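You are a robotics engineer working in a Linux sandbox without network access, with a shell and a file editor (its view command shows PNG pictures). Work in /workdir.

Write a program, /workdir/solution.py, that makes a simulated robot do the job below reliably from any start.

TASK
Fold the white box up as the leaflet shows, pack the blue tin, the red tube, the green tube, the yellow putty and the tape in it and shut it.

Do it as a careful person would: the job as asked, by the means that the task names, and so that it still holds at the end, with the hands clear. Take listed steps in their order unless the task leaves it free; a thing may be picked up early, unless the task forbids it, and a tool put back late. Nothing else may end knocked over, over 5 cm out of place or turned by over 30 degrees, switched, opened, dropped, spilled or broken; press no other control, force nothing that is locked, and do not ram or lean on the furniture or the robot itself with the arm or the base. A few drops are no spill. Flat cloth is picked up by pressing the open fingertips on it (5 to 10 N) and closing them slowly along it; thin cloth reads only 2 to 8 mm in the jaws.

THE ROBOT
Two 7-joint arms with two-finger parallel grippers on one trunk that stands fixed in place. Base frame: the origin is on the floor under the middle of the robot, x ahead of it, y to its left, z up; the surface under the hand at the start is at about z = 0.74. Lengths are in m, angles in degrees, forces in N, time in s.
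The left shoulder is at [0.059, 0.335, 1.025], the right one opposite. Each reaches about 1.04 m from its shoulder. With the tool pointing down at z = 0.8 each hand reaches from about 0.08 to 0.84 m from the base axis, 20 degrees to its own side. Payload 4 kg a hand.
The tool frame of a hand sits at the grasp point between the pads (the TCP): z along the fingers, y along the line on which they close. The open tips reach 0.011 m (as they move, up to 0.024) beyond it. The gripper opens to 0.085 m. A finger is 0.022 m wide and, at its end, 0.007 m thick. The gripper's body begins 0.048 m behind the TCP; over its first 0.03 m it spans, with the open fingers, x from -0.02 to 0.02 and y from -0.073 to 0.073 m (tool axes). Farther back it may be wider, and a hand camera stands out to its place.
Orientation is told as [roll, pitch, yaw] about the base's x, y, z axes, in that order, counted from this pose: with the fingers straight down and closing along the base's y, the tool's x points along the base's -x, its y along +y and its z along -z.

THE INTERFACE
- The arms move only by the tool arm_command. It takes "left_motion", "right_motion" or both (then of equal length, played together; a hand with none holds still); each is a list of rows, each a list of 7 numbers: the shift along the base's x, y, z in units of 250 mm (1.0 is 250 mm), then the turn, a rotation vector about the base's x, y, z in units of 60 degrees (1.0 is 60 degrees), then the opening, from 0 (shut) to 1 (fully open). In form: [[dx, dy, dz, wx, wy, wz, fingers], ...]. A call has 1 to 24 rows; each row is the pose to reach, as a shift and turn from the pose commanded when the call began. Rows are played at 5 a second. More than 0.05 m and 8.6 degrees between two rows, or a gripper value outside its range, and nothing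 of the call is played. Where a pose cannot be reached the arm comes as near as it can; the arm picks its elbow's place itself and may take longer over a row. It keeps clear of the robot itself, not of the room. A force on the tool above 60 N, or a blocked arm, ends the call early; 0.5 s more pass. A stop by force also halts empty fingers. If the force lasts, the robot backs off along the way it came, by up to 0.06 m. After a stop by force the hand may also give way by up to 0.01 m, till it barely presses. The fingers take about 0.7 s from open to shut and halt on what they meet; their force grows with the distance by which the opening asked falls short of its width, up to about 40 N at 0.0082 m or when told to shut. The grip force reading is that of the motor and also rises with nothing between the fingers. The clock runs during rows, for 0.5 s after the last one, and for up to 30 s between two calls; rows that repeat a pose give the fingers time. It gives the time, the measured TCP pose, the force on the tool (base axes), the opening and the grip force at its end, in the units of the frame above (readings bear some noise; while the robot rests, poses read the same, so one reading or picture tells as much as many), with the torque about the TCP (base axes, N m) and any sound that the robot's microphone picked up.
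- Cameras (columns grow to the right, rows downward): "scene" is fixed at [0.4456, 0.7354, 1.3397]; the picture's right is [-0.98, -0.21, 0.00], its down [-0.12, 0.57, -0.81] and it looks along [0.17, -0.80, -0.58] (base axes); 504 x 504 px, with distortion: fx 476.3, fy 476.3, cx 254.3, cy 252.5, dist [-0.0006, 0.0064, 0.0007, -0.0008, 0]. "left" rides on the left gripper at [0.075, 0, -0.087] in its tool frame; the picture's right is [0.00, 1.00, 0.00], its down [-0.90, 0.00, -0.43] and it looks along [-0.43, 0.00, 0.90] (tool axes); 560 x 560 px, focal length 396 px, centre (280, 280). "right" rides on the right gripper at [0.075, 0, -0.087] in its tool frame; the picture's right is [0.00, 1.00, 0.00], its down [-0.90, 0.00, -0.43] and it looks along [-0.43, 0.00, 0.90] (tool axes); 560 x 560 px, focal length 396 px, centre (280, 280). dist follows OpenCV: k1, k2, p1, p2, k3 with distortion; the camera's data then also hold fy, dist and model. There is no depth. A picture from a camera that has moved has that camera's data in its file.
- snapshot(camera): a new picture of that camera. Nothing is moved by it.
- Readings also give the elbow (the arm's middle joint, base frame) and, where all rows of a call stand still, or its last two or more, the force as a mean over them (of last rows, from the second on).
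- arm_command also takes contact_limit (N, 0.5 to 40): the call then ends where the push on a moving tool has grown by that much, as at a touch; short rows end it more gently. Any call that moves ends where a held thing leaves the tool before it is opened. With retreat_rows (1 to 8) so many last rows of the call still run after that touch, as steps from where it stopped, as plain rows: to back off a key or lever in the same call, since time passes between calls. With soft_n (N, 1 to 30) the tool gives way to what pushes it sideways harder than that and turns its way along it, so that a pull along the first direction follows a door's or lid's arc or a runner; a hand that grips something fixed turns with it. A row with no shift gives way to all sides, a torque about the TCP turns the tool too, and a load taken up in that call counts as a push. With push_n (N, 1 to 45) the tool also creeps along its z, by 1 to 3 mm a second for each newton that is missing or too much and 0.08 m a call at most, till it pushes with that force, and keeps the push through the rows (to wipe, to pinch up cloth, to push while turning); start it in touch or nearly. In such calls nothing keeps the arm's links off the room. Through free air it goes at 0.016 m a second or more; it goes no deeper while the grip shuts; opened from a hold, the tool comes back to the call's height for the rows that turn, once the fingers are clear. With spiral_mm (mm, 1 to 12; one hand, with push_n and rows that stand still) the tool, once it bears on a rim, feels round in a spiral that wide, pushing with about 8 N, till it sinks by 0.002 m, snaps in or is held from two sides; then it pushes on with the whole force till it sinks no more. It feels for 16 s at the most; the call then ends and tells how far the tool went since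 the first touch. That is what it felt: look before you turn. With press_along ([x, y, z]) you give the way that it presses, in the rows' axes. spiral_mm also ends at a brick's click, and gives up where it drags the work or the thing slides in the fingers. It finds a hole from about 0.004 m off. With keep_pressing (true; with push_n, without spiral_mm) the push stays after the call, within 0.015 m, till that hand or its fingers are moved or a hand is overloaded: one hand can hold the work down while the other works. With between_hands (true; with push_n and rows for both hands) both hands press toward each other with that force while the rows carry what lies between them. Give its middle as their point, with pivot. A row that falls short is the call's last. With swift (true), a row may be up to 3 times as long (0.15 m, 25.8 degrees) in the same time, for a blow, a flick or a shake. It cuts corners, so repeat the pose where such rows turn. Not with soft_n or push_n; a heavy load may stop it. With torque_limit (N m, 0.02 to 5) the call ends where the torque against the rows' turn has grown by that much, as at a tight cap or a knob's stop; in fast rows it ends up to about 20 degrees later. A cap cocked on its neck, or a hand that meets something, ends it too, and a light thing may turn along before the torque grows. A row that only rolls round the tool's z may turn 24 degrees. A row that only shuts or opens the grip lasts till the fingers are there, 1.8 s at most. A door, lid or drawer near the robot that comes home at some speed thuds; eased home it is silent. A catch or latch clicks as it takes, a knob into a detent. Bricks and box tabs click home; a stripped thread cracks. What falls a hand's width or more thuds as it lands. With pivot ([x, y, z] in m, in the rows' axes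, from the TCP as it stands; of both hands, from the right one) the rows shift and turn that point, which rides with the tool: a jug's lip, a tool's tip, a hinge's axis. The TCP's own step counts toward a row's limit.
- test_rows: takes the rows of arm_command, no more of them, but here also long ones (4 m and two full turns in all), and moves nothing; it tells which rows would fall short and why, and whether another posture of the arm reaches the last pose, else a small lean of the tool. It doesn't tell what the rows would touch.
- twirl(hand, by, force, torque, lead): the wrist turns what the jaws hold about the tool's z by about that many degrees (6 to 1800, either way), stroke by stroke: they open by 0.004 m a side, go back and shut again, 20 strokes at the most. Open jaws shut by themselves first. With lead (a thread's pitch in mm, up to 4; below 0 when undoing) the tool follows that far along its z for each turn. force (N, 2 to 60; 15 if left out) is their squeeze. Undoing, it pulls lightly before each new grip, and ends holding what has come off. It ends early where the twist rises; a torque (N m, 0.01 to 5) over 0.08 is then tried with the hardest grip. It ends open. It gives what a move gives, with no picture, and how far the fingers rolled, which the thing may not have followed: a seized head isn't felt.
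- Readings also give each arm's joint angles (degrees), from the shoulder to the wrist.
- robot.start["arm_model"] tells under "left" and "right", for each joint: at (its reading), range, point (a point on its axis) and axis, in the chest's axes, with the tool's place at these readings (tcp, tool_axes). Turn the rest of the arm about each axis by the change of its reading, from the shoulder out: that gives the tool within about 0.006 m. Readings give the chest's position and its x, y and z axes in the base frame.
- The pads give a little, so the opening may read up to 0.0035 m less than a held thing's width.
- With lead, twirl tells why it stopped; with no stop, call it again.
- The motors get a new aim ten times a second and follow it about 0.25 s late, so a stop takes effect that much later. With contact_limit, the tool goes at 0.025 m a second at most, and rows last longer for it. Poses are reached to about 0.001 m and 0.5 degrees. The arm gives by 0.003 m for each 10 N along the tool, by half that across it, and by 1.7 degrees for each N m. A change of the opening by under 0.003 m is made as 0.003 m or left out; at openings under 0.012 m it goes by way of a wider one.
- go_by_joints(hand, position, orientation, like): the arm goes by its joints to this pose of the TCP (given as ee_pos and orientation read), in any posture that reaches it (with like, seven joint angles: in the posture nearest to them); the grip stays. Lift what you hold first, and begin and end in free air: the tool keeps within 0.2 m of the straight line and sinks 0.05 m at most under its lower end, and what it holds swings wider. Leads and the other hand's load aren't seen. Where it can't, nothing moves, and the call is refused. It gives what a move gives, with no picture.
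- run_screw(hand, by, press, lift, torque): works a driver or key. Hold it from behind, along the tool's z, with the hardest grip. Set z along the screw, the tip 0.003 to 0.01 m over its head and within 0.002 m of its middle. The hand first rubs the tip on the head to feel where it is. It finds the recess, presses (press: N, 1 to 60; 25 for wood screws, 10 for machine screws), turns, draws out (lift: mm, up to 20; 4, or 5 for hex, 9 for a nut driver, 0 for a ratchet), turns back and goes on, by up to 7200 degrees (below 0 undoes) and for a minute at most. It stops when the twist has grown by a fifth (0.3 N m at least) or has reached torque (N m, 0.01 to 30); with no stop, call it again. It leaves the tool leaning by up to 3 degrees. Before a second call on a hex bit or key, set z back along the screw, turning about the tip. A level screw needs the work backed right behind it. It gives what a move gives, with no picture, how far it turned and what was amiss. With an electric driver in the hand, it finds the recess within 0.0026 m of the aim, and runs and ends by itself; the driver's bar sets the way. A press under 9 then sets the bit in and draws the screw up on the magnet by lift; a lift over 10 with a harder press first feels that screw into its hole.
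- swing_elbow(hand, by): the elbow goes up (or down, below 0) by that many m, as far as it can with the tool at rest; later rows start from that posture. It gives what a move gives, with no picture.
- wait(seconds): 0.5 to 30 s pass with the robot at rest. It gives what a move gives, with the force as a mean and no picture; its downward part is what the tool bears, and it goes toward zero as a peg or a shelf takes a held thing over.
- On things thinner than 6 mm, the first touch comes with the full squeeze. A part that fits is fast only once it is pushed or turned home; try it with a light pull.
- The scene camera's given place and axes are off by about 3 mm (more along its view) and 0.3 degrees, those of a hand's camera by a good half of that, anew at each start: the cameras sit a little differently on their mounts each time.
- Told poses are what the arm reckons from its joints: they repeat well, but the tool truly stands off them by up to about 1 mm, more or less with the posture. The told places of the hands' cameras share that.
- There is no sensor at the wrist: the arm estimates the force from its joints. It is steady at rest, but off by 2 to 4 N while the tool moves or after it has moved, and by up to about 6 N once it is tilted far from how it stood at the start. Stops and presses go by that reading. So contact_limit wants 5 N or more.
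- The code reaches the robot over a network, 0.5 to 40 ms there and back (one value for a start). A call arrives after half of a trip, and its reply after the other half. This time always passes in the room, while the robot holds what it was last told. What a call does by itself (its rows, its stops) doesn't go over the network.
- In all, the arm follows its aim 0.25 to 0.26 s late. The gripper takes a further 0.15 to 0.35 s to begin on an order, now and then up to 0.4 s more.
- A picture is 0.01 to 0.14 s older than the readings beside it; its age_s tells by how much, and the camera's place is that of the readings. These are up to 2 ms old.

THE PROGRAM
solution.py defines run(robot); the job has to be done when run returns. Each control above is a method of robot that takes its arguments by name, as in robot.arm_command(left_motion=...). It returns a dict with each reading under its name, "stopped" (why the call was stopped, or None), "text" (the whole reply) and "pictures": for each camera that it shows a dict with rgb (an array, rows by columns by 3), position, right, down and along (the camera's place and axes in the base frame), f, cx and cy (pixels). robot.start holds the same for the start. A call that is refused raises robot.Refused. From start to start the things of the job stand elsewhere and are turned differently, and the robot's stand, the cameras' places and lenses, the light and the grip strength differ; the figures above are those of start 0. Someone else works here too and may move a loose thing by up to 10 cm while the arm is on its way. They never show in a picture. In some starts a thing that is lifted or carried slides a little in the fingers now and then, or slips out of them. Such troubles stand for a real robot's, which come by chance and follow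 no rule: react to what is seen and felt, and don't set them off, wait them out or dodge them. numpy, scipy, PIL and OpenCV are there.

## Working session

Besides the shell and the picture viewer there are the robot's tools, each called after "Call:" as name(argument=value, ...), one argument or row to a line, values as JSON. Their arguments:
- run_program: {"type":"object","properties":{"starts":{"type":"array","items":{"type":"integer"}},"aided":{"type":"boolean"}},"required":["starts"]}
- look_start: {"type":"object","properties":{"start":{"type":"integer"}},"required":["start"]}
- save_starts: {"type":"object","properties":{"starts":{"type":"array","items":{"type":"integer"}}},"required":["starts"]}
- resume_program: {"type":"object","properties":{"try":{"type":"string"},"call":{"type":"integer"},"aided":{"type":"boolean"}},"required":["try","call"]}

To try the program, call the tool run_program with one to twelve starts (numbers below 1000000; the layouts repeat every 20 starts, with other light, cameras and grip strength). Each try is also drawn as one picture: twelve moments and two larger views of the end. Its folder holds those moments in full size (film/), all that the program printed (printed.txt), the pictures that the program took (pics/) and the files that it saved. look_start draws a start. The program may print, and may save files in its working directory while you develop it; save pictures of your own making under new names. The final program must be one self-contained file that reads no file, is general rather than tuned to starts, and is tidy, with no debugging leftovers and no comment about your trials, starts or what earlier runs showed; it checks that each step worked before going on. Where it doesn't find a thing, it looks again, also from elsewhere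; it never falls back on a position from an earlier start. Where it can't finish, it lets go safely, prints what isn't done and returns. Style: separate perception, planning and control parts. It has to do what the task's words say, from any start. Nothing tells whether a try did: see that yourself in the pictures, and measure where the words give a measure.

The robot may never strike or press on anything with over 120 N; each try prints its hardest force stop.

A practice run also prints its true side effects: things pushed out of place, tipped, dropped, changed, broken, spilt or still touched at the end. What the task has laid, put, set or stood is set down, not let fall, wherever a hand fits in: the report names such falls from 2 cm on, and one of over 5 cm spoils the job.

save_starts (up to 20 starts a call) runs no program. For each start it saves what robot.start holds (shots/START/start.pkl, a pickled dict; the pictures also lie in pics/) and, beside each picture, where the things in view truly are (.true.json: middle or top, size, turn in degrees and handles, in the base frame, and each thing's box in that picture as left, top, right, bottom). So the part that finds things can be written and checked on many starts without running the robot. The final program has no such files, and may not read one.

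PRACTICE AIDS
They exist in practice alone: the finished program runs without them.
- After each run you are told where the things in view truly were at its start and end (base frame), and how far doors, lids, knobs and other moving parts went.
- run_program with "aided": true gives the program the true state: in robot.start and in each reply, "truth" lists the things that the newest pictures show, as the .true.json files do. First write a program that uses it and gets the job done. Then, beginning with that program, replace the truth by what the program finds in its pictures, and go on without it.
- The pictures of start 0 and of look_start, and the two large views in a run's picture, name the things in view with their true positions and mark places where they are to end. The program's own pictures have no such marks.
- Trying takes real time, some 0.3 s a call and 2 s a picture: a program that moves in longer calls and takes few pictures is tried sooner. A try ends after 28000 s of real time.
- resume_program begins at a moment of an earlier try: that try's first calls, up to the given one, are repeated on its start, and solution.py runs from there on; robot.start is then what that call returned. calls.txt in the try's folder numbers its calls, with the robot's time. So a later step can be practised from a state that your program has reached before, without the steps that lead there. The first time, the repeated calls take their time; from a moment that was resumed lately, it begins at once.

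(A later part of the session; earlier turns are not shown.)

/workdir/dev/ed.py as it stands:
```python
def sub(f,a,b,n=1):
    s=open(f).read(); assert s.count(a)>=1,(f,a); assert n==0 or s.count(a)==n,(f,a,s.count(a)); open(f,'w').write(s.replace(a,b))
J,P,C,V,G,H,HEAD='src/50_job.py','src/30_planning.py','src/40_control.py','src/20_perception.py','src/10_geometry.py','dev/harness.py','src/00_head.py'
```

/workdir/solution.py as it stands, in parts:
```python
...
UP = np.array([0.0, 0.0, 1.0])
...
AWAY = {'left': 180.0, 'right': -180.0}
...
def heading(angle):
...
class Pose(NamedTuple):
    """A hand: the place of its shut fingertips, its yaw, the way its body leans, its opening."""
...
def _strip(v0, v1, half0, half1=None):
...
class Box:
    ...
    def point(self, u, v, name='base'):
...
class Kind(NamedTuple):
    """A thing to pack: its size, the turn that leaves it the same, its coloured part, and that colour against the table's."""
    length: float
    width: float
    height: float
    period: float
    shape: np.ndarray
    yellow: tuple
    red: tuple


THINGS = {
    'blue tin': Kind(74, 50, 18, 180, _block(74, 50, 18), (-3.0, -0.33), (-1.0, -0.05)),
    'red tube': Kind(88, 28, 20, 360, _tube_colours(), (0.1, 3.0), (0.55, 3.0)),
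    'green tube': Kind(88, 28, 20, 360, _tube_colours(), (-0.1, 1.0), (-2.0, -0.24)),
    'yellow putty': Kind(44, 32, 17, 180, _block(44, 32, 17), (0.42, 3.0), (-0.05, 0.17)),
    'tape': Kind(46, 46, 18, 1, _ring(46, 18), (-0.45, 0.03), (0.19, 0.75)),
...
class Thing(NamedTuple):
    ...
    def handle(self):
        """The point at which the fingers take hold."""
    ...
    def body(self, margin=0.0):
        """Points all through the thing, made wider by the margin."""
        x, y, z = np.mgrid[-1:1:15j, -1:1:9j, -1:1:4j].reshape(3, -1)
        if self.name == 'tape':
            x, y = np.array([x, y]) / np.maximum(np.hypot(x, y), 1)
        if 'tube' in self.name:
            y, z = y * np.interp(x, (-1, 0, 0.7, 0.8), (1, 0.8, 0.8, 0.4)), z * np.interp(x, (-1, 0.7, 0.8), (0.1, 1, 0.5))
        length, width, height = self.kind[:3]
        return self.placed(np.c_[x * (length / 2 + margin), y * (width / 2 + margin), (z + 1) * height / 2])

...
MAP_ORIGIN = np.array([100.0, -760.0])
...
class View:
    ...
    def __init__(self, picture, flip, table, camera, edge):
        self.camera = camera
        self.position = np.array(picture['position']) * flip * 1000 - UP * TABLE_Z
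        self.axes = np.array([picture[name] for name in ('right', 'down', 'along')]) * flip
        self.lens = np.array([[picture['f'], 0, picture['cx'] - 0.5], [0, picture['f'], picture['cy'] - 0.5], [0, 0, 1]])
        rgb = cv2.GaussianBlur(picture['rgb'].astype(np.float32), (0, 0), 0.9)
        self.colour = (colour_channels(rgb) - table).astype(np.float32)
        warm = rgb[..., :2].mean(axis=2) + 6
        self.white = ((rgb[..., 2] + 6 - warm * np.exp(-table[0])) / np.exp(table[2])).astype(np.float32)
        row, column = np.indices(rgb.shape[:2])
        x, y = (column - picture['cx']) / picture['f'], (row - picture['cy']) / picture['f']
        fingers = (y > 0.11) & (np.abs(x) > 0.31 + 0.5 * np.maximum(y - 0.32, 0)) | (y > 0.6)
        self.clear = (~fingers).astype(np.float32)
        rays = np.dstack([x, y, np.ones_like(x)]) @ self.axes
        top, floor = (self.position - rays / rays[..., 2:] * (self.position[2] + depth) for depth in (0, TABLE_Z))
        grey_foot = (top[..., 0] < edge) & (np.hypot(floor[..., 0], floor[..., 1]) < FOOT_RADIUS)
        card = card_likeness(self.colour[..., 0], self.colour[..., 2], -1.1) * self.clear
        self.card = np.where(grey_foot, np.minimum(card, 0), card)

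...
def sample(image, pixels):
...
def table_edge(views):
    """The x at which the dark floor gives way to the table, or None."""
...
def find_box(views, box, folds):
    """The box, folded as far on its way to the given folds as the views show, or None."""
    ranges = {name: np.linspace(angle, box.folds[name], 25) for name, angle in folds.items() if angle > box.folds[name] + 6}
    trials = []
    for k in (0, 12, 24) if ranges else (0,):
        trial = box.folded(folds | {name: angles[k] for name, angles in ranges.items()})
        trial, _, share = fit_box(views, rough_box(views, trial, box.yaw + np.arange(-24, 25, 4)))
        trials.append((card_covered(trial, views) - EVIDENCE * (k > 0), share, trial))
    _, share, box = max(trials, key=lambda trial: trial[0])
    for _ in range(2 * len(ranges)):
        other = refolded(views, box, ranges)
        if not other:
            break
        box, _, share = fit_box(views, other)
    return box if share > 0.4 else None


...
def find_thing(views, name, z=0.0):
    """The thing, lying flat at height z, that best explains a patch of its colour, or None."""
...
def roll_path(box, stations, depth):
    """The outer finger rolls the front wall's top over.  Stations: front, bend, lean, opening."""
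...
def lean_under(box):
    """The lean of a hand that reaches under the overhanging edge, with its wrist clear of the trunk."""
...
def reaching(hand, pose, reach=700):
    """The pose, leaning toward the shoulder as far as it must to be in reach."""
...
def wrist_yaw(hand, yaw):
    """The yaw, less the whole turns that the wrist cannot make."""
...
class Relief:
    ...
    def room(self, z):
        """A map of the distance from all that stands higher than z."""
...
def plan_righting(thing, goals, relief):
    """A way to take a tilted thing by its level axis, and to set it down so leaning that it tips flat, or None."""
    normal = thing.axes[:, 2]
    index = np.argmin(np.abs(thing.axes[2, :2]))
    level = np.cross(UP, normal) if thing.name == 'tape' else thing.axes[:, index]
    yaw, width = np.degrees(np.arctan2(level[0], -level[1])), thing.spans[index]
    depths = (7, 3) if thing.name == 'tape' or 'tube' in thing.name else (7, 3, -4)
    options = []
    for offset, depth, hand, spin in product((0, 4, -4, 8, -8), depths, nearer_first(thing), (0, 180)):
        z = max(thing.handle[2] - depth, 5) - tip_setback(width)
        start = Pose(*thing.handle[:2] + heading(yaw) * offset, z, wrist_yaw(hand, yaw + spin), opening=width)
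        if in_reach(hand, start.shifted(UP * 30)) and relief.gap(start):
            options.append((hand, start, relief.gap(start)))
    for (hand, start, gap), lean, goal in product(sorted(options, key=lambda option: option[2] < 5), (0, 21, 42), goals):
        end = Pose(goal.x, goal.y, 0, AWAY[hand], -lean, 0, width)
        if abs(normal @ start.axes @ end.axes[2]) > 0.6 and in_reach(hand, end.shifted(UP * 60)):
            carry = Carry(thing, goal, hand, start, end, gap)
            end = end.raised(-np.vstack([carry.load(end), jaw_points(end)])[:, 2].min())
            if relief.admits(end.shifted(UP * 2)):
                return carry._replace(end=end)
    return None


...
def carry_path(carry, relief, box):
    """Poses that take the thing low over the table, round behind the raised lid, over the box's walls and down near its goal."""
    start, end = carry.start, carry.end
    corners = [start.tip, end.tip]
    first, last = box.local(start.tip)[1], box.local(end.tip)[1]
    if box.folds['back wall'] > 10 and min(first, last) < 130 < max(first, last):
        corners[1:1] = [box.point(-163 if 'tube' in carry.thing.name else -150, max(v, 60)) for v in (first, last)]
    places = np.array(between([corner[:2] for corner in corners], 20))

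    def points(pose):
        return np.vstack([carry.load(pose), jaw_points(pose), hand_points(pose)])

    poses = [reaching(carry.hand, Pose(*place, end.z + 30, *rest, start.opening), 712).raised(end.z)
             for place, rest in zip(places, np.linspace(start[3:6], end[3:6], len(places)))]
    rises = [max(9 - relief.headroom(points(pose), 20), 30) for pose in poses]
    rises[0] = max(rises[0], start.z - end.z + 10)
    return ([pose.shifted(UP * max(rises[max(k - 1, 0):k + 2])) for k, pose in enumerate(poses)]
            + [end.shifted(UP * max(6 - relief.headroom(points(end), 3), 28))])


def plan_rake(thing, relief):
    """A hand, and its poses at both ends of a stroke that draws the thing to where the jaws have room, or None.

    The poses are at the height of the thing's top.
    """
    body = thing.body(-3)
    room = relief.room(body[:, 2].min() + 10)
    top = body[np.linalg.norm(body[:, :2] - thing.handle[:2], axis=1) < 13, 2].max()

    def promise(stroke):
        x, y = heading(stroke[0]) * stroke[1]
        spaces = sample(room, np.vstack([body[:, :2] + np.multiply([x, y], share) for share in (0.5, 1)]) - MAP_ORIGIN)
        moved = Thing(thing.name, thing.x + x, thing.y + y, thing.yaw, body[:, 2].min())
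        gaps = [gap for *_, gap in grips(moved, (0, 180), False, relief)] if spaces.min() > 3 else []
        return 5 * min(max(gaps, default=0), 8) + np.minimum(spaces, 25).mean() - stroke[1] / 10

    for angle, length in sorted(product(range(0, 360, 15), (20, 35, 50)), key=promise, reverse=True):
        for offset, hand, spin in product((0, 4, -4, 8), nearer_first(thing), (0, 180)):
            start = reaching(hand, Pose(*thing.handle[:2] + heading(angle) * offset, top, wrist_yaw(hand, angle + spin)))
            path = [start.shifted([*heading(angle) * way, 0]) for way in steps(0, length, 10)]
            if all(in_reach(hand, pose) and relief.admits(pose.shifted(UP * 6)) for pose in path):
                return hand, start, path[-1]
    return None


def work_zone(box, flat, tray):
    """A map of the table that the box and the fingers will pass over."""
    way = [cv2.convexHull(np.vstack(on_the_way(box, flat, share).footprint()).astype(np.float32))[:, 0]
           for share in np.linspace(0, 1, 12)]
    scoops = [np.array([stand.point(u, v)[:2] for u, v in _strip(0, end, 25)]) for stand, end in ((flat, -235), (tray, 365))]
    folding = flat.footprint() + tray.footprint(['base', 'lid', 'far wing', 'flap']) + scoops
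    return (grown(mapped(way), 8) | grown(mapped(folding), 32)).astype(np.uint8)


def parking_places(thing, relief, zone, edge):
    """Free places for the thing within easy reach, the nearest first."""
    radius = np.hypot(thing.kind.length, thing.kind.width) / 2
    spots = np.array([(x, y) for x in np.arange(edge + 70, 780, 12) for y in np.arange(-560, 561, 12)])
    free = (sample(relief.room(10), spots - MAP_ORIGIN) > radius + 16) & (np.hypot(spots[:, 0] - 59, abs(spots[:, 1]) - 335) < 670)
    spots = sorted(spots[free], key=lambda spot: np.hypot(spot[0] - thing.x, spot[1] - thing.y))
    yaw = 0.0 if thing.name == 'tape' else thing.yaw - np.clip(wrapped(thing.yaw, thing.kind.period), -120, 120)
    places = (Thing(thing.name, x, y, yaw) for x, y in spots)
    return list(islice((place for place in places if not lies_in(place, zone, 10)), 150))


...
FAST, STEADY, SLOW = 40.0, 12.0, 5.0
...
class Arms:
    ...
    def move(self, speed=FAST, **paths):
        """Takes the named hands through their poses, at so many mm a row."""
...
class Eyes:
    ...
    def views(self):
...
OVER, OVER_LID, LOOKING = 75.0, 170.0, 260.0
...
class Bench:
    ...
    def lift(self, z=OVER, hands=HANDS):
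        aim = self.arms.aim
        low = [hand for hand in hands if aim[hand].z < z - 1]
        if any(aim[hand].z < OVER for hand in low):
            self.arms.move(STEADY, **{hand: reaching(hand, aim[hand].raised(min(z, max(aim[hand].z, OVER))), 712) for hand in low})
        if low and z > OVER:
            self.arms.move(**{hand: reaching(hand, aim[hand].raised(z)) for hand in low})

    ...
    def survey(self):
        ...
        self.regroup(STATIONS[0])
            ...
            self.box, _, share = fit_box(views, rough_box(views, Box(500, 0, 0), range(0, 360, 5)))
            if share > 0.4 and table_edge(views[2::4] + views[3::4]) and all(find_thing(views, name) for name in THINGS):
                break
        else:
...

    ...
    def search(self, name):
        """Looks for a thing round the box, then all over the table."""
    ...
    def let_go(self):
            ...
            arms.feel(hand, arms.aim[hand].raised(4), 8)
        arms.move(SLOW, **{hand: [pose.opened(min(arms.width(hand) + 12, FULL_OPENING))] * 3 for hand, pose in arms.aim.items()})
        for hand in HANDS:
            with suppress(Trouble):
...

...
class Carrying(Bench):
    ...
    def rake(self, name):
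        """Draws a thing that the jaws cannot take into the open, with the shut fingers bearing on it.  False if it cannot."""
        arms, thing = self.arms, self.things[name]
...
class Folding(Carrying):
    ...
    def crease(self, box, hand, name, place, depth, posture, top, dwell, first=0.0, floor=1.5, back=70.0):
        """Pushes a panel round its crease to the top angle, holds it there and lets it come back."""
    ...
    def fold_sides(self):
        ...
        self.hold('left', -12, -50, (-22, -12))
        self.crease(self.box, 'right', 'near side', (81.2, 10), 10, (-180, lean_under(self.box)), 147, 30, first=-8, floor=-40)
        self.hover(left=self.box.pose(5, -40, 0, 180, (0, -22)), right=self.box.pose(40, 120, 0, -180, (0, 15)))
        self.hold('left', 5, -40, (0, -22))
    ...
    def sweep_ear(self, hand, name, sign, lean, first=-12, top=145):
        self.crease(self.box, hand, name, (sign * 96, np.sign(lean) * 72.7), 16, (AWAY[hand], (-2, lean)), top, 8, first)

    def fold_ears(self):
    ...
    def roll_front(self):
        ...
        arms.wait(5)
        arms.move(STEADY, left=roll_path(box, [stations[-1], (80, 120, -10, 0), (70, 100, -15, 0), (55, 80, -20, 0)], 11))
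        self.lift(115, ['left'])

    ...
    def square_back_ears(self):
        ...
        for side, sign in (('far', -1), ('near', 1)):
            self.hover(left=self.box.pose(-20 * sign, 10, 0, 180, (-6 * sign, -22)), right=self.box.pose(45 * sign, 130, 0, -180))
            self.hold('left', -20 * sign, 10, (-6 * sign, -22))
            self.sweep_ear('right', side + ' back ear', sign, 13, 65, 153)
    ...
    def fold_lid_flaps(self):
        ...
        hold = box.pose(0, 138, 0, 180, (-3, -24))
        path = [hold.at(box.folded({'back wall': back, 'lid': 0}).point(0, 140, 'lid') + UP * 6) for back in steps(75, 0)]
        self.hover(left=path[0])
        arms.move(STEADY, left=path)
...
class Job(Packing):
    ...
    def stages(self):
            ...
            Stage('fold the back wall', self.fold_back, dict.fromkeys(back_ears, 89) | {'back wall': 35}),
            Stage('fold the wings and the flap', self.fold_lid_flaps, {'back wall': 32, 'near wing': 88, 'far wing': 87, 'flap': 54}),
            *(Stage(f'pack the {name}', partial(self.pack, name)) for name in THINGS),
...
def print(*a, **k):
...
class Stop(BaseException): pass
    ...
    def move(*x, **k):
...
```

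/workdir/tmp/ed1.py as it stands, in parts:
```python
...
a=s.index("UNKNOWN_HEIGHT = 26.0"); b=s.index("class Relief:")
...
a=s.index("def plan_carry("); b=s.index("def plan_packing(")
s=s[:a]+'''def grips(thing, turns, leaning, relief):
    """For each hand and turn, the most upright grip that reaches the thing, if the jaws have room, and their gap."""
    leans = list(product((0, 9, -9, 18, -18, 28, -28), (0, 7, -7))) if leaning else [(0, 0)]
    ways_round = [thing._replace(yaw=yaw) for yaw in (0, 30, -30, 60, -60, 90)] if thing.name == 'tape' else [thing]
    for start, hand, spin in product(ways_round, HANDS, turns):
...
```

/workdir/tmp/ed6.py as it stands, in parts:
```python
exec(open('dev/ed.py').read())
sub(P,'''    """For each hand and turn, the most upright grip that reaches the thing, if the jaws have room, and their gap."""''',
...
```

```bash
cd /workdir; python3 dev/sum.py 070 | grep -v '~~ descent' | cut -c1-330; for d in runs/070*; do grep -o 'g[0-9]*$' $d/log.txt | tr '\n' ' '; echo; done
```

```text
######## 070_start200
survey flip 1.0 box [666.5  47.6 142.7] err [-0.4 -0.   0. ] edge 398.4 [l_wing 29] c gR c (91,10,179.2/0) (92,10,179.1/0) [l_far_side 93] . [l_flap 119]
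 . . [l_inner_wall 161] .
[sides 187]
 . [ears 230] . NS=81 NFE=84 NBE=83 FS=82 FFE=83 FBE=83 [roll_front 282] !left . [tuck_front 313]
 CLICK+CLICK . [shift_tray 354]
 .
[back 369] . BACK~62(35) NBE~92 FBE~89 [lid_flaps 423] . BACK~32 FLAP=54 NW=89 FW=87
[blue 459] c bL c [red 475] c rL c [green 493] c gR c [yellow 511] c yR c [tape 527] c tR c
[check_packing 543] . [shut_lid 561] (113,86,182.1/0) BACK=87 LID=92 FLAP=88
  The box is folded, packed and shut.
 [end 589 real 602 cpu 41]
######## 070_start201
survey flip 1.0 box [512.6  51.7 191.8] err [-0.2 -1.6  0.2] edge 348.7 [l_wing 28] c gR c (99,28,181.3/0) (92,27,179.9/0) (93,27,179.8/0) [l_far_side 107] . [l_flap 133] . [l_inner_wall 158]
 . .
[sides 201]
 . [ears 244] . NS=81 NFE=85 NBE=84 FS=81 FFE=84 FBE=82 [roll_front 297] !left . e[-2.6 -0.6 0.7] [tuck_front 328]
 CLICK+CLICK . [shift_tray 368]
 .
[back 383] . BACK~62(35) NBE~91 FBE~90 [lid_flaps 437]
 .
[blue 473] c bL c [red 489] c rL c [green 507] c gR c [yellow 525] c yR c [tape 541] c tR[-6, 4] c c tR c
[check_packing 572] . [shut_lid 590] (113,87,181.9/0) e[-2.7 -1.4 0.1] BACK=87 LID=92 FLAP=88
  The box is folded, packed and shut.
 [end 618 real 627 cpu 42]
######## 070_start203
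survey flip 1.0 box [568.  -62.3 189.3] err [-0.3 -1.3 -0. ] edge 397.8 [l_wing 28] c rL c (102,-13,182.9/0) (92,14,179.9/0) (93,14,179.9/0) [l_far_side 110] . [l_flap 136]
 . . [l_inner_wall 180] .
[sides 206]
 . [ears 249] . NS=80 NFE=85 NBE=83 FS=81 FFE=83 FBE=82 [roll_front 302] !left . e[-2.6 0.1 0.5] [tuck_front 333]
 CLICK+CLICK . [shift_tray 374]
 .
[back 389] . BACK~62(35) NBE~93 FBE~90 [lid_flaps 445] . BACK~32 FLAP=56 NW=89 FW=86
[blue 481] c bL c [red 498] c rL c z10 err -2.6 -0.6 -0 [green 513] c gR c [yellow 531]
  EXAM yellow u-243 v280 z8 y160 t0 | err [-0. -2. 0.] t0 p3
 yR[-2, -7] c c yR
  EXAM yellow u-49 v40 z11 y179 t0 | err [-1. 0. -3.] t0 p3
 [tape 585] c tR c
[check_packing 603] . [shut_lid 621] (114,89,181.1/0) e[-2.9 -1.2 0.] BACK=88 LID=93 FLAP=87
  The box is folded, packed and shut.
 [end 649 real 654 cpu 45]
######## 070_start204
survey flip 1.0 box [531.5  71.2 168.7] err [-0.9 -1.2  0. ] edge 347.9 [l_wing 46] c gR c (110,42,177.1/0) (94,32,179.8/0) (94,32,179.8/0) [l_far_side 125] . [l_flap 151]
 . . [l_inner_wall 195] .
[sides 220]
 . [ears 263] . NS=81 NFE=86 NBE=84 FS=82 FFE=83 FBE=82 [roll_front 315]
  look BAD None true 102 25 180.5/0 err [-3.1 -0.1 0.6] FRONT=50 TOP=21 INNER=67 t=649
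 [tuck_front 345]
 CLICK+CLICK . [shift_tray 386]
 .
[back 401] . BACK~61(35) NBE~91 FBE~89 [lid_flaps 457] . BACK~31 FLAP=54 NW=87 FW=86
[blue 493] c bL[-3, 6] c c bL c [red 524] c rL c [green 541] c gR c z10 err -2.6 0.2 0 [yellow 559] c yL[-18, 2] c c yL c z11 err -3.1 -1.6 -0 [tape 593] c tR c
[check_packing 611] . [shut_lid 629] (114,86,181.5/0) e[-2.6 -0.9 0.1] BACK=87 LID=92 FLAP=88
  The box is folded, packed and shut.
 [end 657 real 651 cpu 60]
######## 070_start205
survey flip 1.0 box [448.4 219.9 152.1] err [-0.8 -1.   0.1] edge 298.4 [l_wing 28] c gR c c yR c (125,120,165.8/0) (95,21,180.5/0) (96,21,180.5/0) [l_far_side 123] . [l_flap 148]
 . . [l_inner_wall 191] .
[sides 216]
 . [ears 259] . NS=82 NFE=85 NBE=82 FS=82 FFE=84 FBE=83 [roll_front 311] . e[-2.7 0. 0.8] [tuck_front 341]
 CLICK+CLICK . [shift_tray 382]
 .
[back 397] . BACK~61(35) NBE~90 FBE~90 [lid_flaps 454] . BACK~32 FLAP=54 NW=88 FW=84
[blue 490] c bL c [red 506] c rL c [green 521] c gR c [yellow 541] c yR !left !left .
  EXAM yellow u-151 v165 z8 y-1 t0 | err [ 1. -1. 0.] t0 p3
 c yR[9, 0] c c yR c z11 err -2.9 -1.0 -0 [tape 604] c tR c
[check_packing 620] . [shut_lid 638] (113,87,180.8/0) e[-2.4 -0.9 0.2] BACK=87 LID=92 FLAP=88
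  The box is folded, packed and shut.
 [end 666 real 661 cpu 46]
######## 070_start206
survey flip 1.0 box [414.9  98.4 190.1] err [-0.  -0.8 -0.1] edge 298.5 [l_wing 28] c gR c (92,19,179.6/0) (92,19,179.5/0) [l_far_side 90] . [l_flap 116]
 . . [l_inner_wall 159] .
[sides 184]
 . [ears 227] . NS=81 NFE=85 NBE=83 FS=81 FFE=84 FBE=82 [roll_front 279] !left . [tuck_front 310]
 CLICK+CLICK . [shift_tray 351]
 .
[back 366] . BACK~62(35) NBE~91 FBE~90 [lid_flaps 419] . BACK~32 FLAP=55 NW=88 FW=86
[blue 455] c bL c [red 471] c rL c [green 488] c gR c [yellow 506] c yR c z11 err -3.5 -2.1 -5 [tape 522] c tR c
[check_packing 537] . [shut_lid 555] (111,87,180.4/0) BACK=87 LID=92 FLAP=88
  The box is folded, packed and shut.
 [end 583 real 592 cpu 40]
######## 070_start208
survey flip 1.0 box [557.2 172.6 159. ] err [-0.6 -0.6  0.1] edge 397.9 [l_wing 28] c gR c
  EXAM yellow u-193 v172 z8 y-83 t0 | err [ 1. -2. 0.] t0 p3
 yR
  MISHAP the yellow putty is not in the jaws call 63
 .
  EXAM yellow u-157 v209 z8 y-91 t0 | err [ 1. -1. 0.] t0 p6
  EXAM yellow u-157 v209 z8 y-91 t0 | err [ 1. -2. 0.] t0 p3
 yR c c tR c . . . [l_far_side 202] . [l_flap 228] . [l_inner_wall 253]
 . .
[sides 297]
 . [ears 340] . NS=81 NFE=86 NBE=84 FS=81 FFE=82 FBE=82 [roll_front 393] . TOP=18(24) [tuck_front 423]
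 CLICK+CLICK . [shift_tray 464]
 .
[back 479] . BACK~62(35) NBE~92 FBE~90 [lid_flaps 535] . BACK~32 FLAP=54 NW=86 FW=86
[blue 571] c bL c [red 587] c rL c [green 602] c gR c [yellow 620] c yR c [tape 635] c tR c
[check_packing 651] . [shut_lid 669] (113,89,182.4/0) BACK=88 LID=92 FLAP=88
  The box is folded, packed and shut.
 [end 697 real 713 cpu 51]
######## 070_start211
survey flip 1.0 box [557.   -7.9 178.6] err [-0.4 -1.  -0.1] edge 348.2 [l_wing 28] c rL c (92,8,179.8/0) (92,9,179.9/0) [l_far_side 91] . [l_flap 117] . [l_inner_wall 142]
 . .
[sides 185]
 . [ears 228] . NS=82 NFE=85 NBE=83 FS=81 FFE=83 FBE=82 [roll_front 281] !left . [tuck_front 312]
 CLICK+CLICK . [shift_tray 353]
 .
[back 368] . BACK~58(35) NBE~91 FBE~89 [lid_flaps 424]
  SHORT {'FLAP': 48}
 . BACK~27(32) FLAP=54(48) NW=88 FW=87
[blue 460] c bL c [red 476] c rL c [green 491] c gR c [yellow 509] c yR
  EXAM yellow u-49 v40 z11 y0 t0 | err [ 1. -0. -3.] t0 p3
 [tape 537] c tR c
[check_packing 556] . [shut_lid 574] (111,87,180.4/0) BACK=88 LID=93 FLAP=87
  The box is folded, packed and shut.
 [end 602 real 654 cpu 42]
######## 070_start212
survey flip 1.0 box [611.2  -1.4 150.1] err [-0.2 -0.9  0. ] edge 399.0 [l_wing 29] c rL c (93,-2,179.4/0) (93,-1,179.3/0) [l_far_side 91] . [l_flap 117]
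 . . [l_inner_wall 161] .
[sides 186]
 . [ears 229] . NS=82 NFE=85 NBE=84 FS=81 FFE=83 FBE=82 [roll_front 282] !left . [tuck_front 312] !left
 CLICK+CLICK . [shift_tray 354]
 .
[back 369] . BACK~60(35) NBE~91 FBE~90 [lid_flaps 425] . BACK~31 FLAP=56 NW=90 FW=87
[blue 461] c bL c [red 477] c rL c [green 492] c gR c [yellow 510] c yR
  EXAM yellow u-49 v40 z11 y-1 t0 | err [ 1. 0. -2.] t0 p3
 [tape 538] c tR[-6, 4] c c tR c
[check_packing 570] . [shut_lid 588] (111,85,180.8/0) BACK=88 LID=94 FLAP=86
  The box is folded, packed and shut.
 [end 616 real 661 cpu 43]
######## 070_start213
survey flip 1.0 box [551.2  40.1 183.1] err [ 0.3 -1.   0. ] edge 398.7 [l_wing 28] c rL c c gR c (93,30,179.9/0) (94,30,179.9/0) [l_far_side 109] . [l_flap 135]
 . . [l_inner_wall 179]
 . .
[sides 224]
 . [ears 266] . NS=80 NFE=85 NBE=84 FS=82 FFE=83 FBE=82 [roll_front 319] !left . [tuck_front 350]
 CLICK+CLICK . [shift_tray 391]
 .
[back 406] . BACK~61(35) FLAP=25(17) NBE~91 FBE~90 [lid_flaps 460]
 .
[blue 496] c bL c [red 513] c rL c [green 528] c gR c [yellow 546]
  EXAM yellow u-191 v423 z8 y-33 t0 | err [ 1. -1. 0.] t0 p3
 yR c [tape 573] c tR c
[check_packing 589] . [shut_lid 607] (111,86,180.4/0) e[-2.5 -0.4 -0.] BACK=88 LID=93 FLAP=87
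  The box is folded, packed and shut.
 [end 635 real 627 cpu 44]
######## 070_start217
survey flip 1.0 box [536.3  29.2 196.6] err [-1.2  0.3 -0. ] edge 347.0 [l_wing 46] (92,28,180.2/0) (92,28,180.2/0) [l_far_side 92] . [l_flap 118] . [l_inner_wall 143]
 . .
[sides 185]
 . [ears 228] . NS=82 NFE=85 NBE=84 FS=82 FFE=83 FBE=82 [roll_front 280] !left . e[-2.6 0.6 0.4] [tuck_front 310] !left
 CLICK+CLICK . [shift_tray 351]
 .
[back 366] . e[-0.4 2.9 -0.3] BACK~62(35) NBE~92 FBE~89 [lid_flaps 421] . BACK~32 FLAP=55 NW=88 FW=87
[blue 457] c bL c [red 473] c rL c [green 490] c gR c z10 err -2.8 1.3 0 [yellow 508] c yR
  EXAM yellow u-51 v41 z11 y-0 t0 | err [-1. -0. -3.] t0 p3
 [tape 536] c tR[-7, 0] c c tR c z11 err -3.2 1.3 0
[check_packing 568] . [shut_lid 586] (113,85,180.0/0) BACK=88 LID=93 FLAP=87
  The box is folded, packed and shut.
 [end 614 real 645 cpu 60]
######## 070_start218
survey flip 1.0 box [579.7 114.7 166.2] err [-0.4 -0.2  0.1] edge 398.2 [l_wing 46] c bL c c rL c c gR c
  EXAM yellow u-141 v307 z8 y-9 t0 | err [ 0. -0. 0.] t0 p3
 yR c . . [l_far_side 169] . [l_flap 195]
 . . [l_inner_wall 238] .
[sides 263]
 . [ears 306] . NS=81 NFE=86 NBE=84 FS=80 FFE=82 FBE=82 [roll_front 359] . e[-2.4 1.5 0.7] [tuck_front 389]
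 CLICK+CLICK . [shift_tray 430]
 .
[back 445] . e[-0.1 2.5 -0.1] BACK~62(35) FLAP=26(17) NBE~92 FBE~90 [lid_flaps 501] . BACK~32 FLAP=55 NW=88 FW=86
[blue 537] c bL !left !left .
  EXAM blue u-161 v-217 z9 y-30 t0 | err [-0. 1. -0.] t0 p3
 c bL c [red 586] c rL c [green 601] c gR c [yellow 621] c yR
  EXAM yellow u-50 v40 z11 y-0 t0 | err [ 0. 0. -3.] t0 p3
 [tape 648] c tR[-6, 4] c c tR c
[check_packing 680] . [shut_lid 698] (113,89,182.7/0) e[-2.5 0.1 -0.2] BACK=88 LID=92 FLAP=88
  The box is folded, packed and shut.
 [end 726 real 724 cpu 66]
g31 g31 g31 g31 g31 g27 
g32 g g31 g32 g32 g32 g32 g26 
g32 g32 g32 g32 g32 g31 g26 
g32 g33 g33 g33 g33 g33 g33 g32 
g25 g24 g25 g25 g25 g25 g24 g24 g22 
g20 g20 g20 g20 g20 g20 
g44 g44 g42 g43 g45 g44 g44 g43 
g41 g40 g41 g41 g41 g39 
g37 g37 g37 g37 g36 g37 g37 
g26 g27 g g27 g27 g27 g27 g25 
g34 g34 g34 g34 g34 g34 
g29 g28 g29 g28 g29 g29 g29 g29 g29 g29 g29 
```

```bash
cd /workdir && cat src/[0-5]*.py > solution.py && python3 - <<'EOF'
import ast,re,collections
s=open('solution.py').read(); t=ast.parse(s)
defs=set()
for n in ast.walk(t):
    if isinstance(n,(ast.FunctionDef,ast.ClassDef)): defs.add(n.name)
    if isinstance(n,(ast.Import,ast.ImportFrom)): defs|={a.asname or a.name for a in n.names}
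for n in t.body:
    if isinstance(n,ast.Assign):
        defs|={x.id for tg in n.targets for x in ast.walk(tg) if isinstance(x,ast.Name)}
print('unused',[d for d in defs if len(re.findall(r'\b'+re.escape(d)+r'\b',s))<2])
for f in ast.walk(t):
    if isinstance(f,ast.FunctionDef):
        st={x.id for x in ast.walk(f) if isinstance(x,ast.Name) and isinstance(x.ctx,ast.Store)}|{a.arg for a in f.args.args}
        ld={x.id for x in ast.walk(f) if isinstance(x,ast.Name) and isinstance(x.ctx,ast.Load)}
        u=st-ld-{'_','self'}
        if u: print(f.name,u)
L=s.split('\n'); print(len(L),'lines; >120:',sum(len(l)>120 for l in L),'max',max(map(len,L)))
for i,l in enumerate(L):
    if len(l)>120: print(i+1,len(l),l.strip()[:70])
print([l for l in L if re.search(r'truth|open\(|print\(|start ?\d|trial',l) and ('#' in l or '"""' in l or 'print' in l or 'truth' in l)])
EOF
ls; ls *.png tmp/*leaf* 2>/dev/null
```

```text
unused ['run']
1936 lines; >120: 21 max 134
212 126 """A thing to pack: its size, the turn that leaves it the same, its co
278 123 y, z = y * np.interp(x, (-1, 0, 0.7, 0.8), (1, 0.8, 0.8, 0.4)), z * np
326 121 self.lens = np.array([[picture['f'], 0, picture['cx'] - 0.5], [0, pict
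560 124 ranges = {name: np.linspace(angle, box.folds[name], 25) for name, angl
925 130 SLOTS = {'blue tin': (18, -33.5), 'red tube': (22, 18.5), 'green tube'
1032 121 for (hand, start, gap), lean, goal in product(sorted(options, key=lamb
1065 129 """Poses that take the thing low over the table, round behind the rais
1102 121 start = reaching(hand, Pose(*thing.handle[:2] + heading(angle) * offse
1113 125 scoops = [np.array([stand.point(u, v)[:2] for u, v in _strip(0, end, 2
1122 131 free = (sample(relief.room(10), spots - MAP_ORIGIN) > radius + 16) & (
1338 131 self.arms.move(STEADY, **{hand: reaching(hand, aim[hand].raised(min(z,
1381 121 if share > 0.4 and table_edge(views[2::4] + views[3::4]) and all(find_
1459 129 arms.move(SLOW, **{hand: [pose.opened(min(arms.width(hand) + 12, FULL_
1568 126 """Draws a thing that the jaws cannot take into the open, with the shu
1686 127 self.crease(self.box, 'right', 'near side', (81.2, 10), 10, (-180, lea
1692 121 self.crease(self.box, hand, name, (sign * 96, np.sign(lean) * 72.7), 1
1715 122 arms.move(STEADY, left=roll_path(box, [stations[-1], (80, 120, -10, 0)
1786 130 self.hover(left=self.box.pose(-20 * sign, 10, 0, 180, (-6 * sign, -22)
1803 122 path = [hold.at(box.folded({'back wall': back, 'lid': 0}).point(0, 140
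1908 126 Stage('fold the sides up', self.fold_sides, dict.fromkeys(sides, 86) |
1915 134 Stage('fold the wings and the flap', self.fold_lid_flaps, {'back wall'
['    def footprint(self, names=PANELS):', '    def footprint(self):', '    free |= grown(mapped(box.footprint()), 8) | grown(mapped([thing.footprint() for thing in things]), 16)', '    way = [cv2.convexHull(np.vstack(on_the_way(box, flat, share).footprint()).astype(np.float32))[:, 0]', "    folding = flat.footprint() + tray.footprint(['base', 'lid', 'far wing', 'flap']) + scoops", "        print(f'Stopped: {trouble}.  Not done:', ', '.join(stage.title for stage in to_do))", "        print('The box is folded, packed and shut.')"]
dev
log.txt
pics
runs
shots
snap
solution.py
src
start0
tmp
tmp/leaf.png
```

View /workdir/tmp/leaf.png

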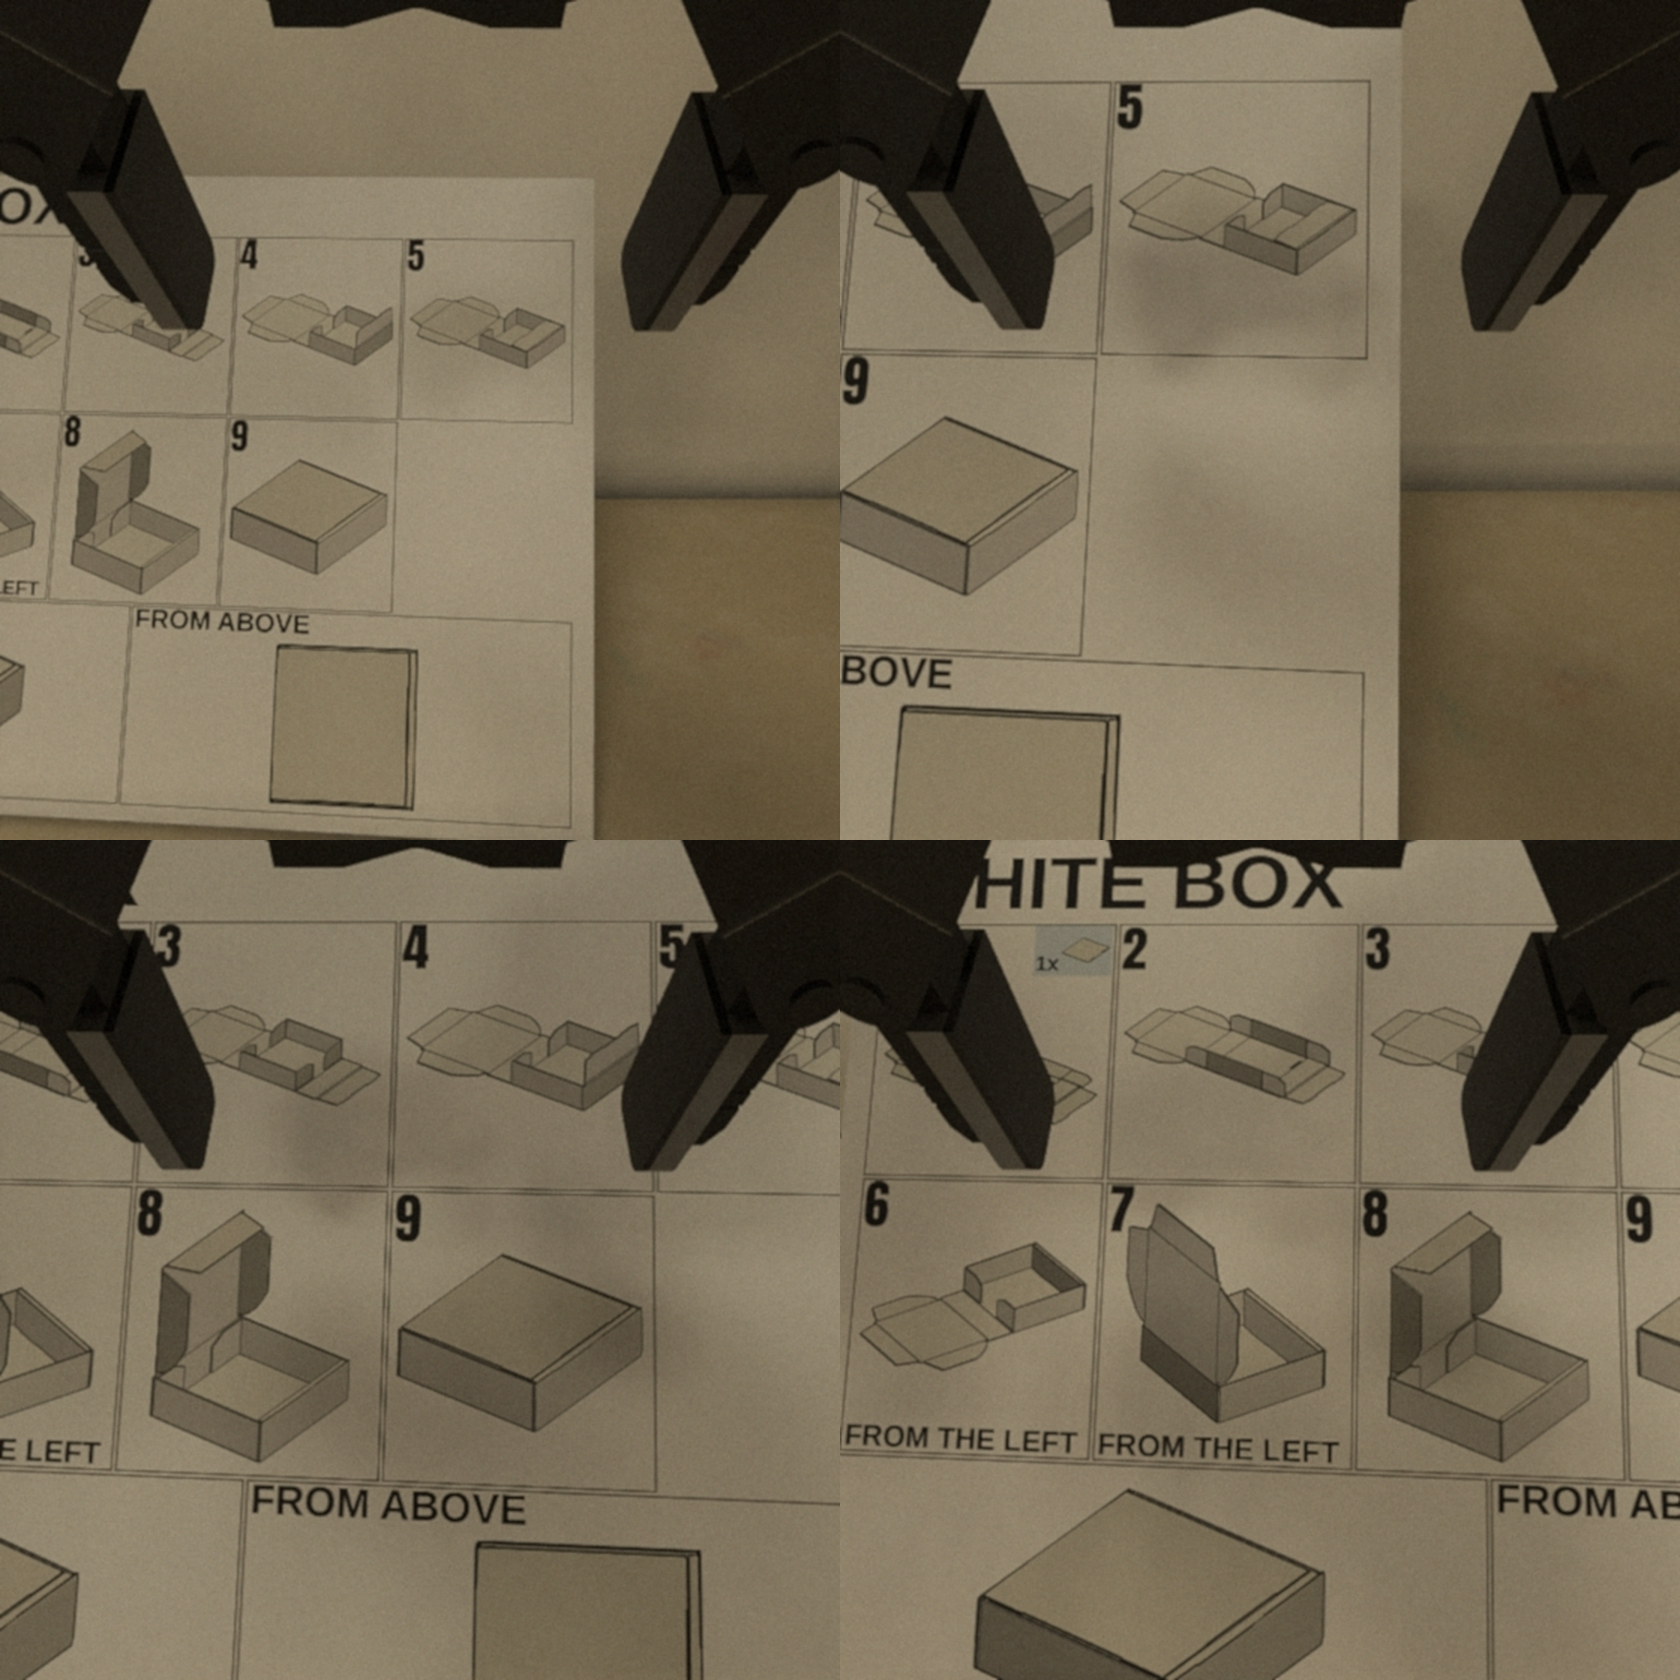

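```bash
cd /workdir && cp solution.py tmp/before.py && cat > tmp/ed7.py <<'EOF'
exec(open('dev/ed.py').read())
sub(G,'"""A thing to pack: its size, the turn that leaves it the same, its coloured part, and that colour against the table\'s."""',
      '"""A thing to pack: its size, the turn that leaves it the same, its coloured part and that part\'s colour."""')
sub(G,'''            y, z = y * np.interp(x, (-1, 0, 0.7, 0.8), (1, 0.8, 0.8, 0.4)), z * np.interp(x, (-1, 0.7, 0.8), (0.1, 1, 0.5))
''','''            y = y * np.interp(x, (-1, 0, 0.7, 0.8), (1, 0.8, 0.8, 0.4))
            z = z * np.interp(x, (-1, 0.7, 0.8), (0.1, 1, 0.5))
''')
sub(V,'''np.array([[picture['f'], 0, picture['cx'] - 0.5], [0, picture['f'], picture['cy'] - 0.5], [0, 0, 1]])''',
'''np.array([[picture['f'], 0, picture['cx'] - 0.5],
                              [0, picture['f'], picture['cy'] - 0.5],
                              [0, 0, 1]])''')
sub(V,'''box.folds[name], 25) for name, angle in folds.items() if''','''box.folds[name], 25)
              for name, angle in folds.items() if''')
sub(P,'''(22, 56.5), 'yellow putty\'''','''(22, 56.5),
         'yellow putty\'''')
sub(P,'''    for (hand, start, gap), lean, goal in product(sorted(options, key=lambda option: option[2] < 5), (0, 21, 42), goals):
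''','''    options.sort(key=lambda option: option[2] < 5)
    for (hand, start, gap), lean, goal in product(options, (0, 21, 42), goals):
''')
sub(P,'''"""Poses that take the thing low over the table, round behind the raised lid, over the box's walls and down near its goal."""''',
'''"""Poses that take the thing low over the table, round the raised lid, over the walls and down near its goal."""''')
sub(P,'''            start = reaching(hand, Pose(*thing.handle[:2] + heading(angle) * offset, top, wrist_yaw(hand, angle + spin)))
''','''            place = thing.handle[:2] + heading(angle) * offset
            start = reaching(hand, Pose(*place, top, wrist_yaw(hand, angle + spin)))
''')
sub(P,'''_strip(0, end, 25)]) for stand, end''','''_strip(0, end, 25)])
              for stand, end''')
sub(P,'''    free = (sample(relief.room(10), spots - MAP_ORIGIN) > radius + 16) & (np.hypot(spots[:, 0] - 59, abs(spots[:, 1]) - 335) < 670)
    spots = sorted(spots[free], key''','''    free = sample(relief.room(10), spots - MAP_ORIGIN) > radius + 16
    near = np.hypot(spots[:, 0] - 59, abs(spots[:, 1]) - 335) < 670
    spots = sorted(spots[free & near], key''')
sub(J,'''max(aim[hand].z, OVER))), 712) for hand in low})''','''max(aim[hand].z, OVER))), 712)
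                                      for hand in low})''')
sub(J,'''            if share > 0.4 and table_edge(views[2::4] + views[3::4]) and all(find_thing(views, name) for name in THINGS):
''','''            edge = table_edge(views[2::4] + views[3::4])
            if share > 0.4 and edge and all(find_thing(views, name) for name in THINGS):
''')
sub(J,'''FULL_OPENING))] * 3 for hand, pose in arms.aim.items()})''','''FULL_OPENING))] * 3
                           for hand, pose in arms.aim.items()})''')
sub(J,'''"""Draws a thing that the jaws cannot take into the open, with the shut fingers bearing on it.  False if it cannot."""''',
'''"""Draws a thing into the open, with the shut fingers bearing on it.  False if it cannot."""''')
sub(J,'''(-180, lean_under(self.box)), 147, 30, first=-8, floor=-40)''','''(-180, lean_under(self.box)), 147, 30,
                    first=-8, floor=-40)''')
sub(J,'''        self.crease(self.box, hand, name, (sign * 96, np.sign(lean) * 72.7), 16, (AWAY[hand], (-2, lean)), top, 8, first)
''','''        place = sign * 96, np.sign(lean) * 72.7
        self.crease(self.box, hand, name, place, 16, (AWAY[hand], (-2, lean)), top, 8, first)
''')
sub(J,'''        arms.move(STEADY, left=roll_path(box, [stations[-1], (80, 120, -10, 0), (70, 100, -15, 0), (55, 80, -20, 0)], 11))
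''','''        way_back = [stations[-1], (80, 120, -10, 0), (70, 100, -15, 0), (55, 80, -20, 0)]
        arms.move(STEADY, left=roll_path(box, way_back, 11))
''')
sub(J,'''(-6 * sign, -22)), right=self.box.pose(45 * sign''','''(-6 * sign, -22)),
                       right=self.box.pose(45 * sign''')
sub(J,'''point(0, 140, 'lid') + UP * 6) for back in''','''point(0, 140, 'lid') + UP * 6)
                for back in''')
sub(J,'''self.fold_sides, dict.fromkeys(sides, 86)''','''self.fold_sides,
                  dict.fromkeys(sides, 86)''')
sub(J,'''self.fold_lid_flaps, {'back wall': 32,''','''self.fold_lid_flaps,
                  {'back wall': 32,''')
EOF
python3 tmp/ed7.py && cat src/[0-5]*.py > solution.py && python3 - <<'EOF'
import ast,difflib
a,b=(ast.unparse(ast.parse(open(f).read())).split('\n') for f in ('tmp/before.py','solution.py'))
print('\n'.join(l[:170] for l in difflib.unified_diff(a,b,lineterm='',n=0) if not l.startswith('@@')))
print(max(map(len,open('solution.py').read().split('\n'))))
EOF
python3 -c "
import importlib.util as u; s=u.spec_from_file_location('s','solution.py'); m=u.module_from_spec(s); s.loader.exec_module(m); print(m.run)"; grep -n "def table_edge" -A14 solution.py
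```

```text
--- 
+++ 
-    """A thing to pack: its size, the turn that leaves it the same, its coloured part, and that colour against the table's."""
+    """A thing to pack: its size, the turn that leaves it the same, its coloured part and that part's colour."""
-            y, z = (y * np.interp(x, (-1, 0, 0.7, 0.8), (1, 0.8, 0.8, 0.4)), z * np.interp(x, (-1, 0.7, 0.8), (0.1, 1, 0.5)))
+            y = y * np.interp(x, (-1, 0, 0.7, 0.8), (1, 0.8, 0.8, 0.4))
+            z = z * np.interp(x, (-1, 0.7, 0.8), (0.1, 1, 0.5))
-    for (hand, start, gap), lean, goal in product(sorted(options, key=lambda option: option[2] < 5), (0, 21, 42), goals):
+    options.sort(key=lambda option: option[2] < 5)
+    for (hand, start, gap), lean, goal in product(options, (0, 21, 42), goals):
-    """Poses that take the thing low over the table, round behind the raised lid, over the box's walls and down near its goal."""
+    """Poses that take the thing low over the table, round the raised lid, over the walls and down near its goal."""
-            start = reaching(hand, Pose(*thing.handle[:2] + heading(angle) * offset, top, wrist_yaw(hand, angle + spin)))
+            place = thing.handle[:2] + heading(angle) * offset
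+            start = reaching(hand, Pose(*place, top, wrist_yaw(hand, angle + spin)))
-    free = (sample(relief.room(10), spots - MAP_ORIGIN) > radius + 16) & (np.hypot(spots[:, 0] - 59, abs(spots[:, 1]) - 335) < 670)
-    spots = sorted(spots[free], key=lambda spot: np.hypot(spot[0] - thing.x, spot[1] - thing.y))
+    free = sample(relief.room(10), spots - MAP_ORIGIN) > radius + 16
+    near = np.hypot(spots[:, 0] - 59, abs(spots[:, 1]) - 335) < 670
+    spots = sorted(spots[free & near], key=lambda spot: np.hypot(spot[0] - thing.x, spot[1] - thing.y))
-            if share > 0.4 and table_edge(views[2::4] + views[3::4]) and all((find_thing(views, name) for name in THINGS)):
+            edge = table_edge(views[2::4] + views[3::4])
+            if share > 0.4 and edge and all((find_thing(views, name) for name in THINGS)):
-        """Draws a thing that the jaws cannot take into the open, with the shut fingers bearing on it.  False if it cannot."""
+        """Draws a thing into the open, with the shut fingers bearing on it.  False if it cannot."""
-        self.crease(self.box, hand, name, (sign * 96, np.sign(lean) * 72.7), 16, (AWAY[hand], (-2, lean)), top, 8, first)
+        place = (sign * 96, np.sign(lean) * 72.7)
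+        self.crease(self.box, hand, name, place, 16, (AWAY[hand], (-2, lean)), top, 8, first)
-        arms.move(STEADY, left=roll_path(box, [stations[-1], (80, 120, -10, 0), (70, 100, -15, 0), (55, 80, -20, 0)], 11))
+        way_back = [stations[-1], (80, 120, -10, 0), (70, 100, -15, 0), (55, 80, -20, 0)]
+        arms.move(STEADY, left=roll_path(box, way_back, 11))
120
<function run at 0x7f9a72cf2200>
409:def table_edge(views):
410-    """The x at which the dark floor gives way to the table, or None."""
411-    votes = 0
412-    for view in views:
413-        _, _, light, seen = view.from_above(1)
414-        floor, table = seen & (light < -0.65), bare_table(view, 1)
415-        votes = votes + (floor[:, :-8] & table[:, 8:]).sum(axis=0)
416-    if votes.max() < 80:
417-        return None
418-    peak = np.argmax(votes)
419-    around = np.arange(max(peak - 10, 0), peak + 11)
420-    return MAP_ORIGIN[0] + 4 + np.average(around, weights=votes[around])
421-
422-
423-def taken_ground(views, box, things):
```

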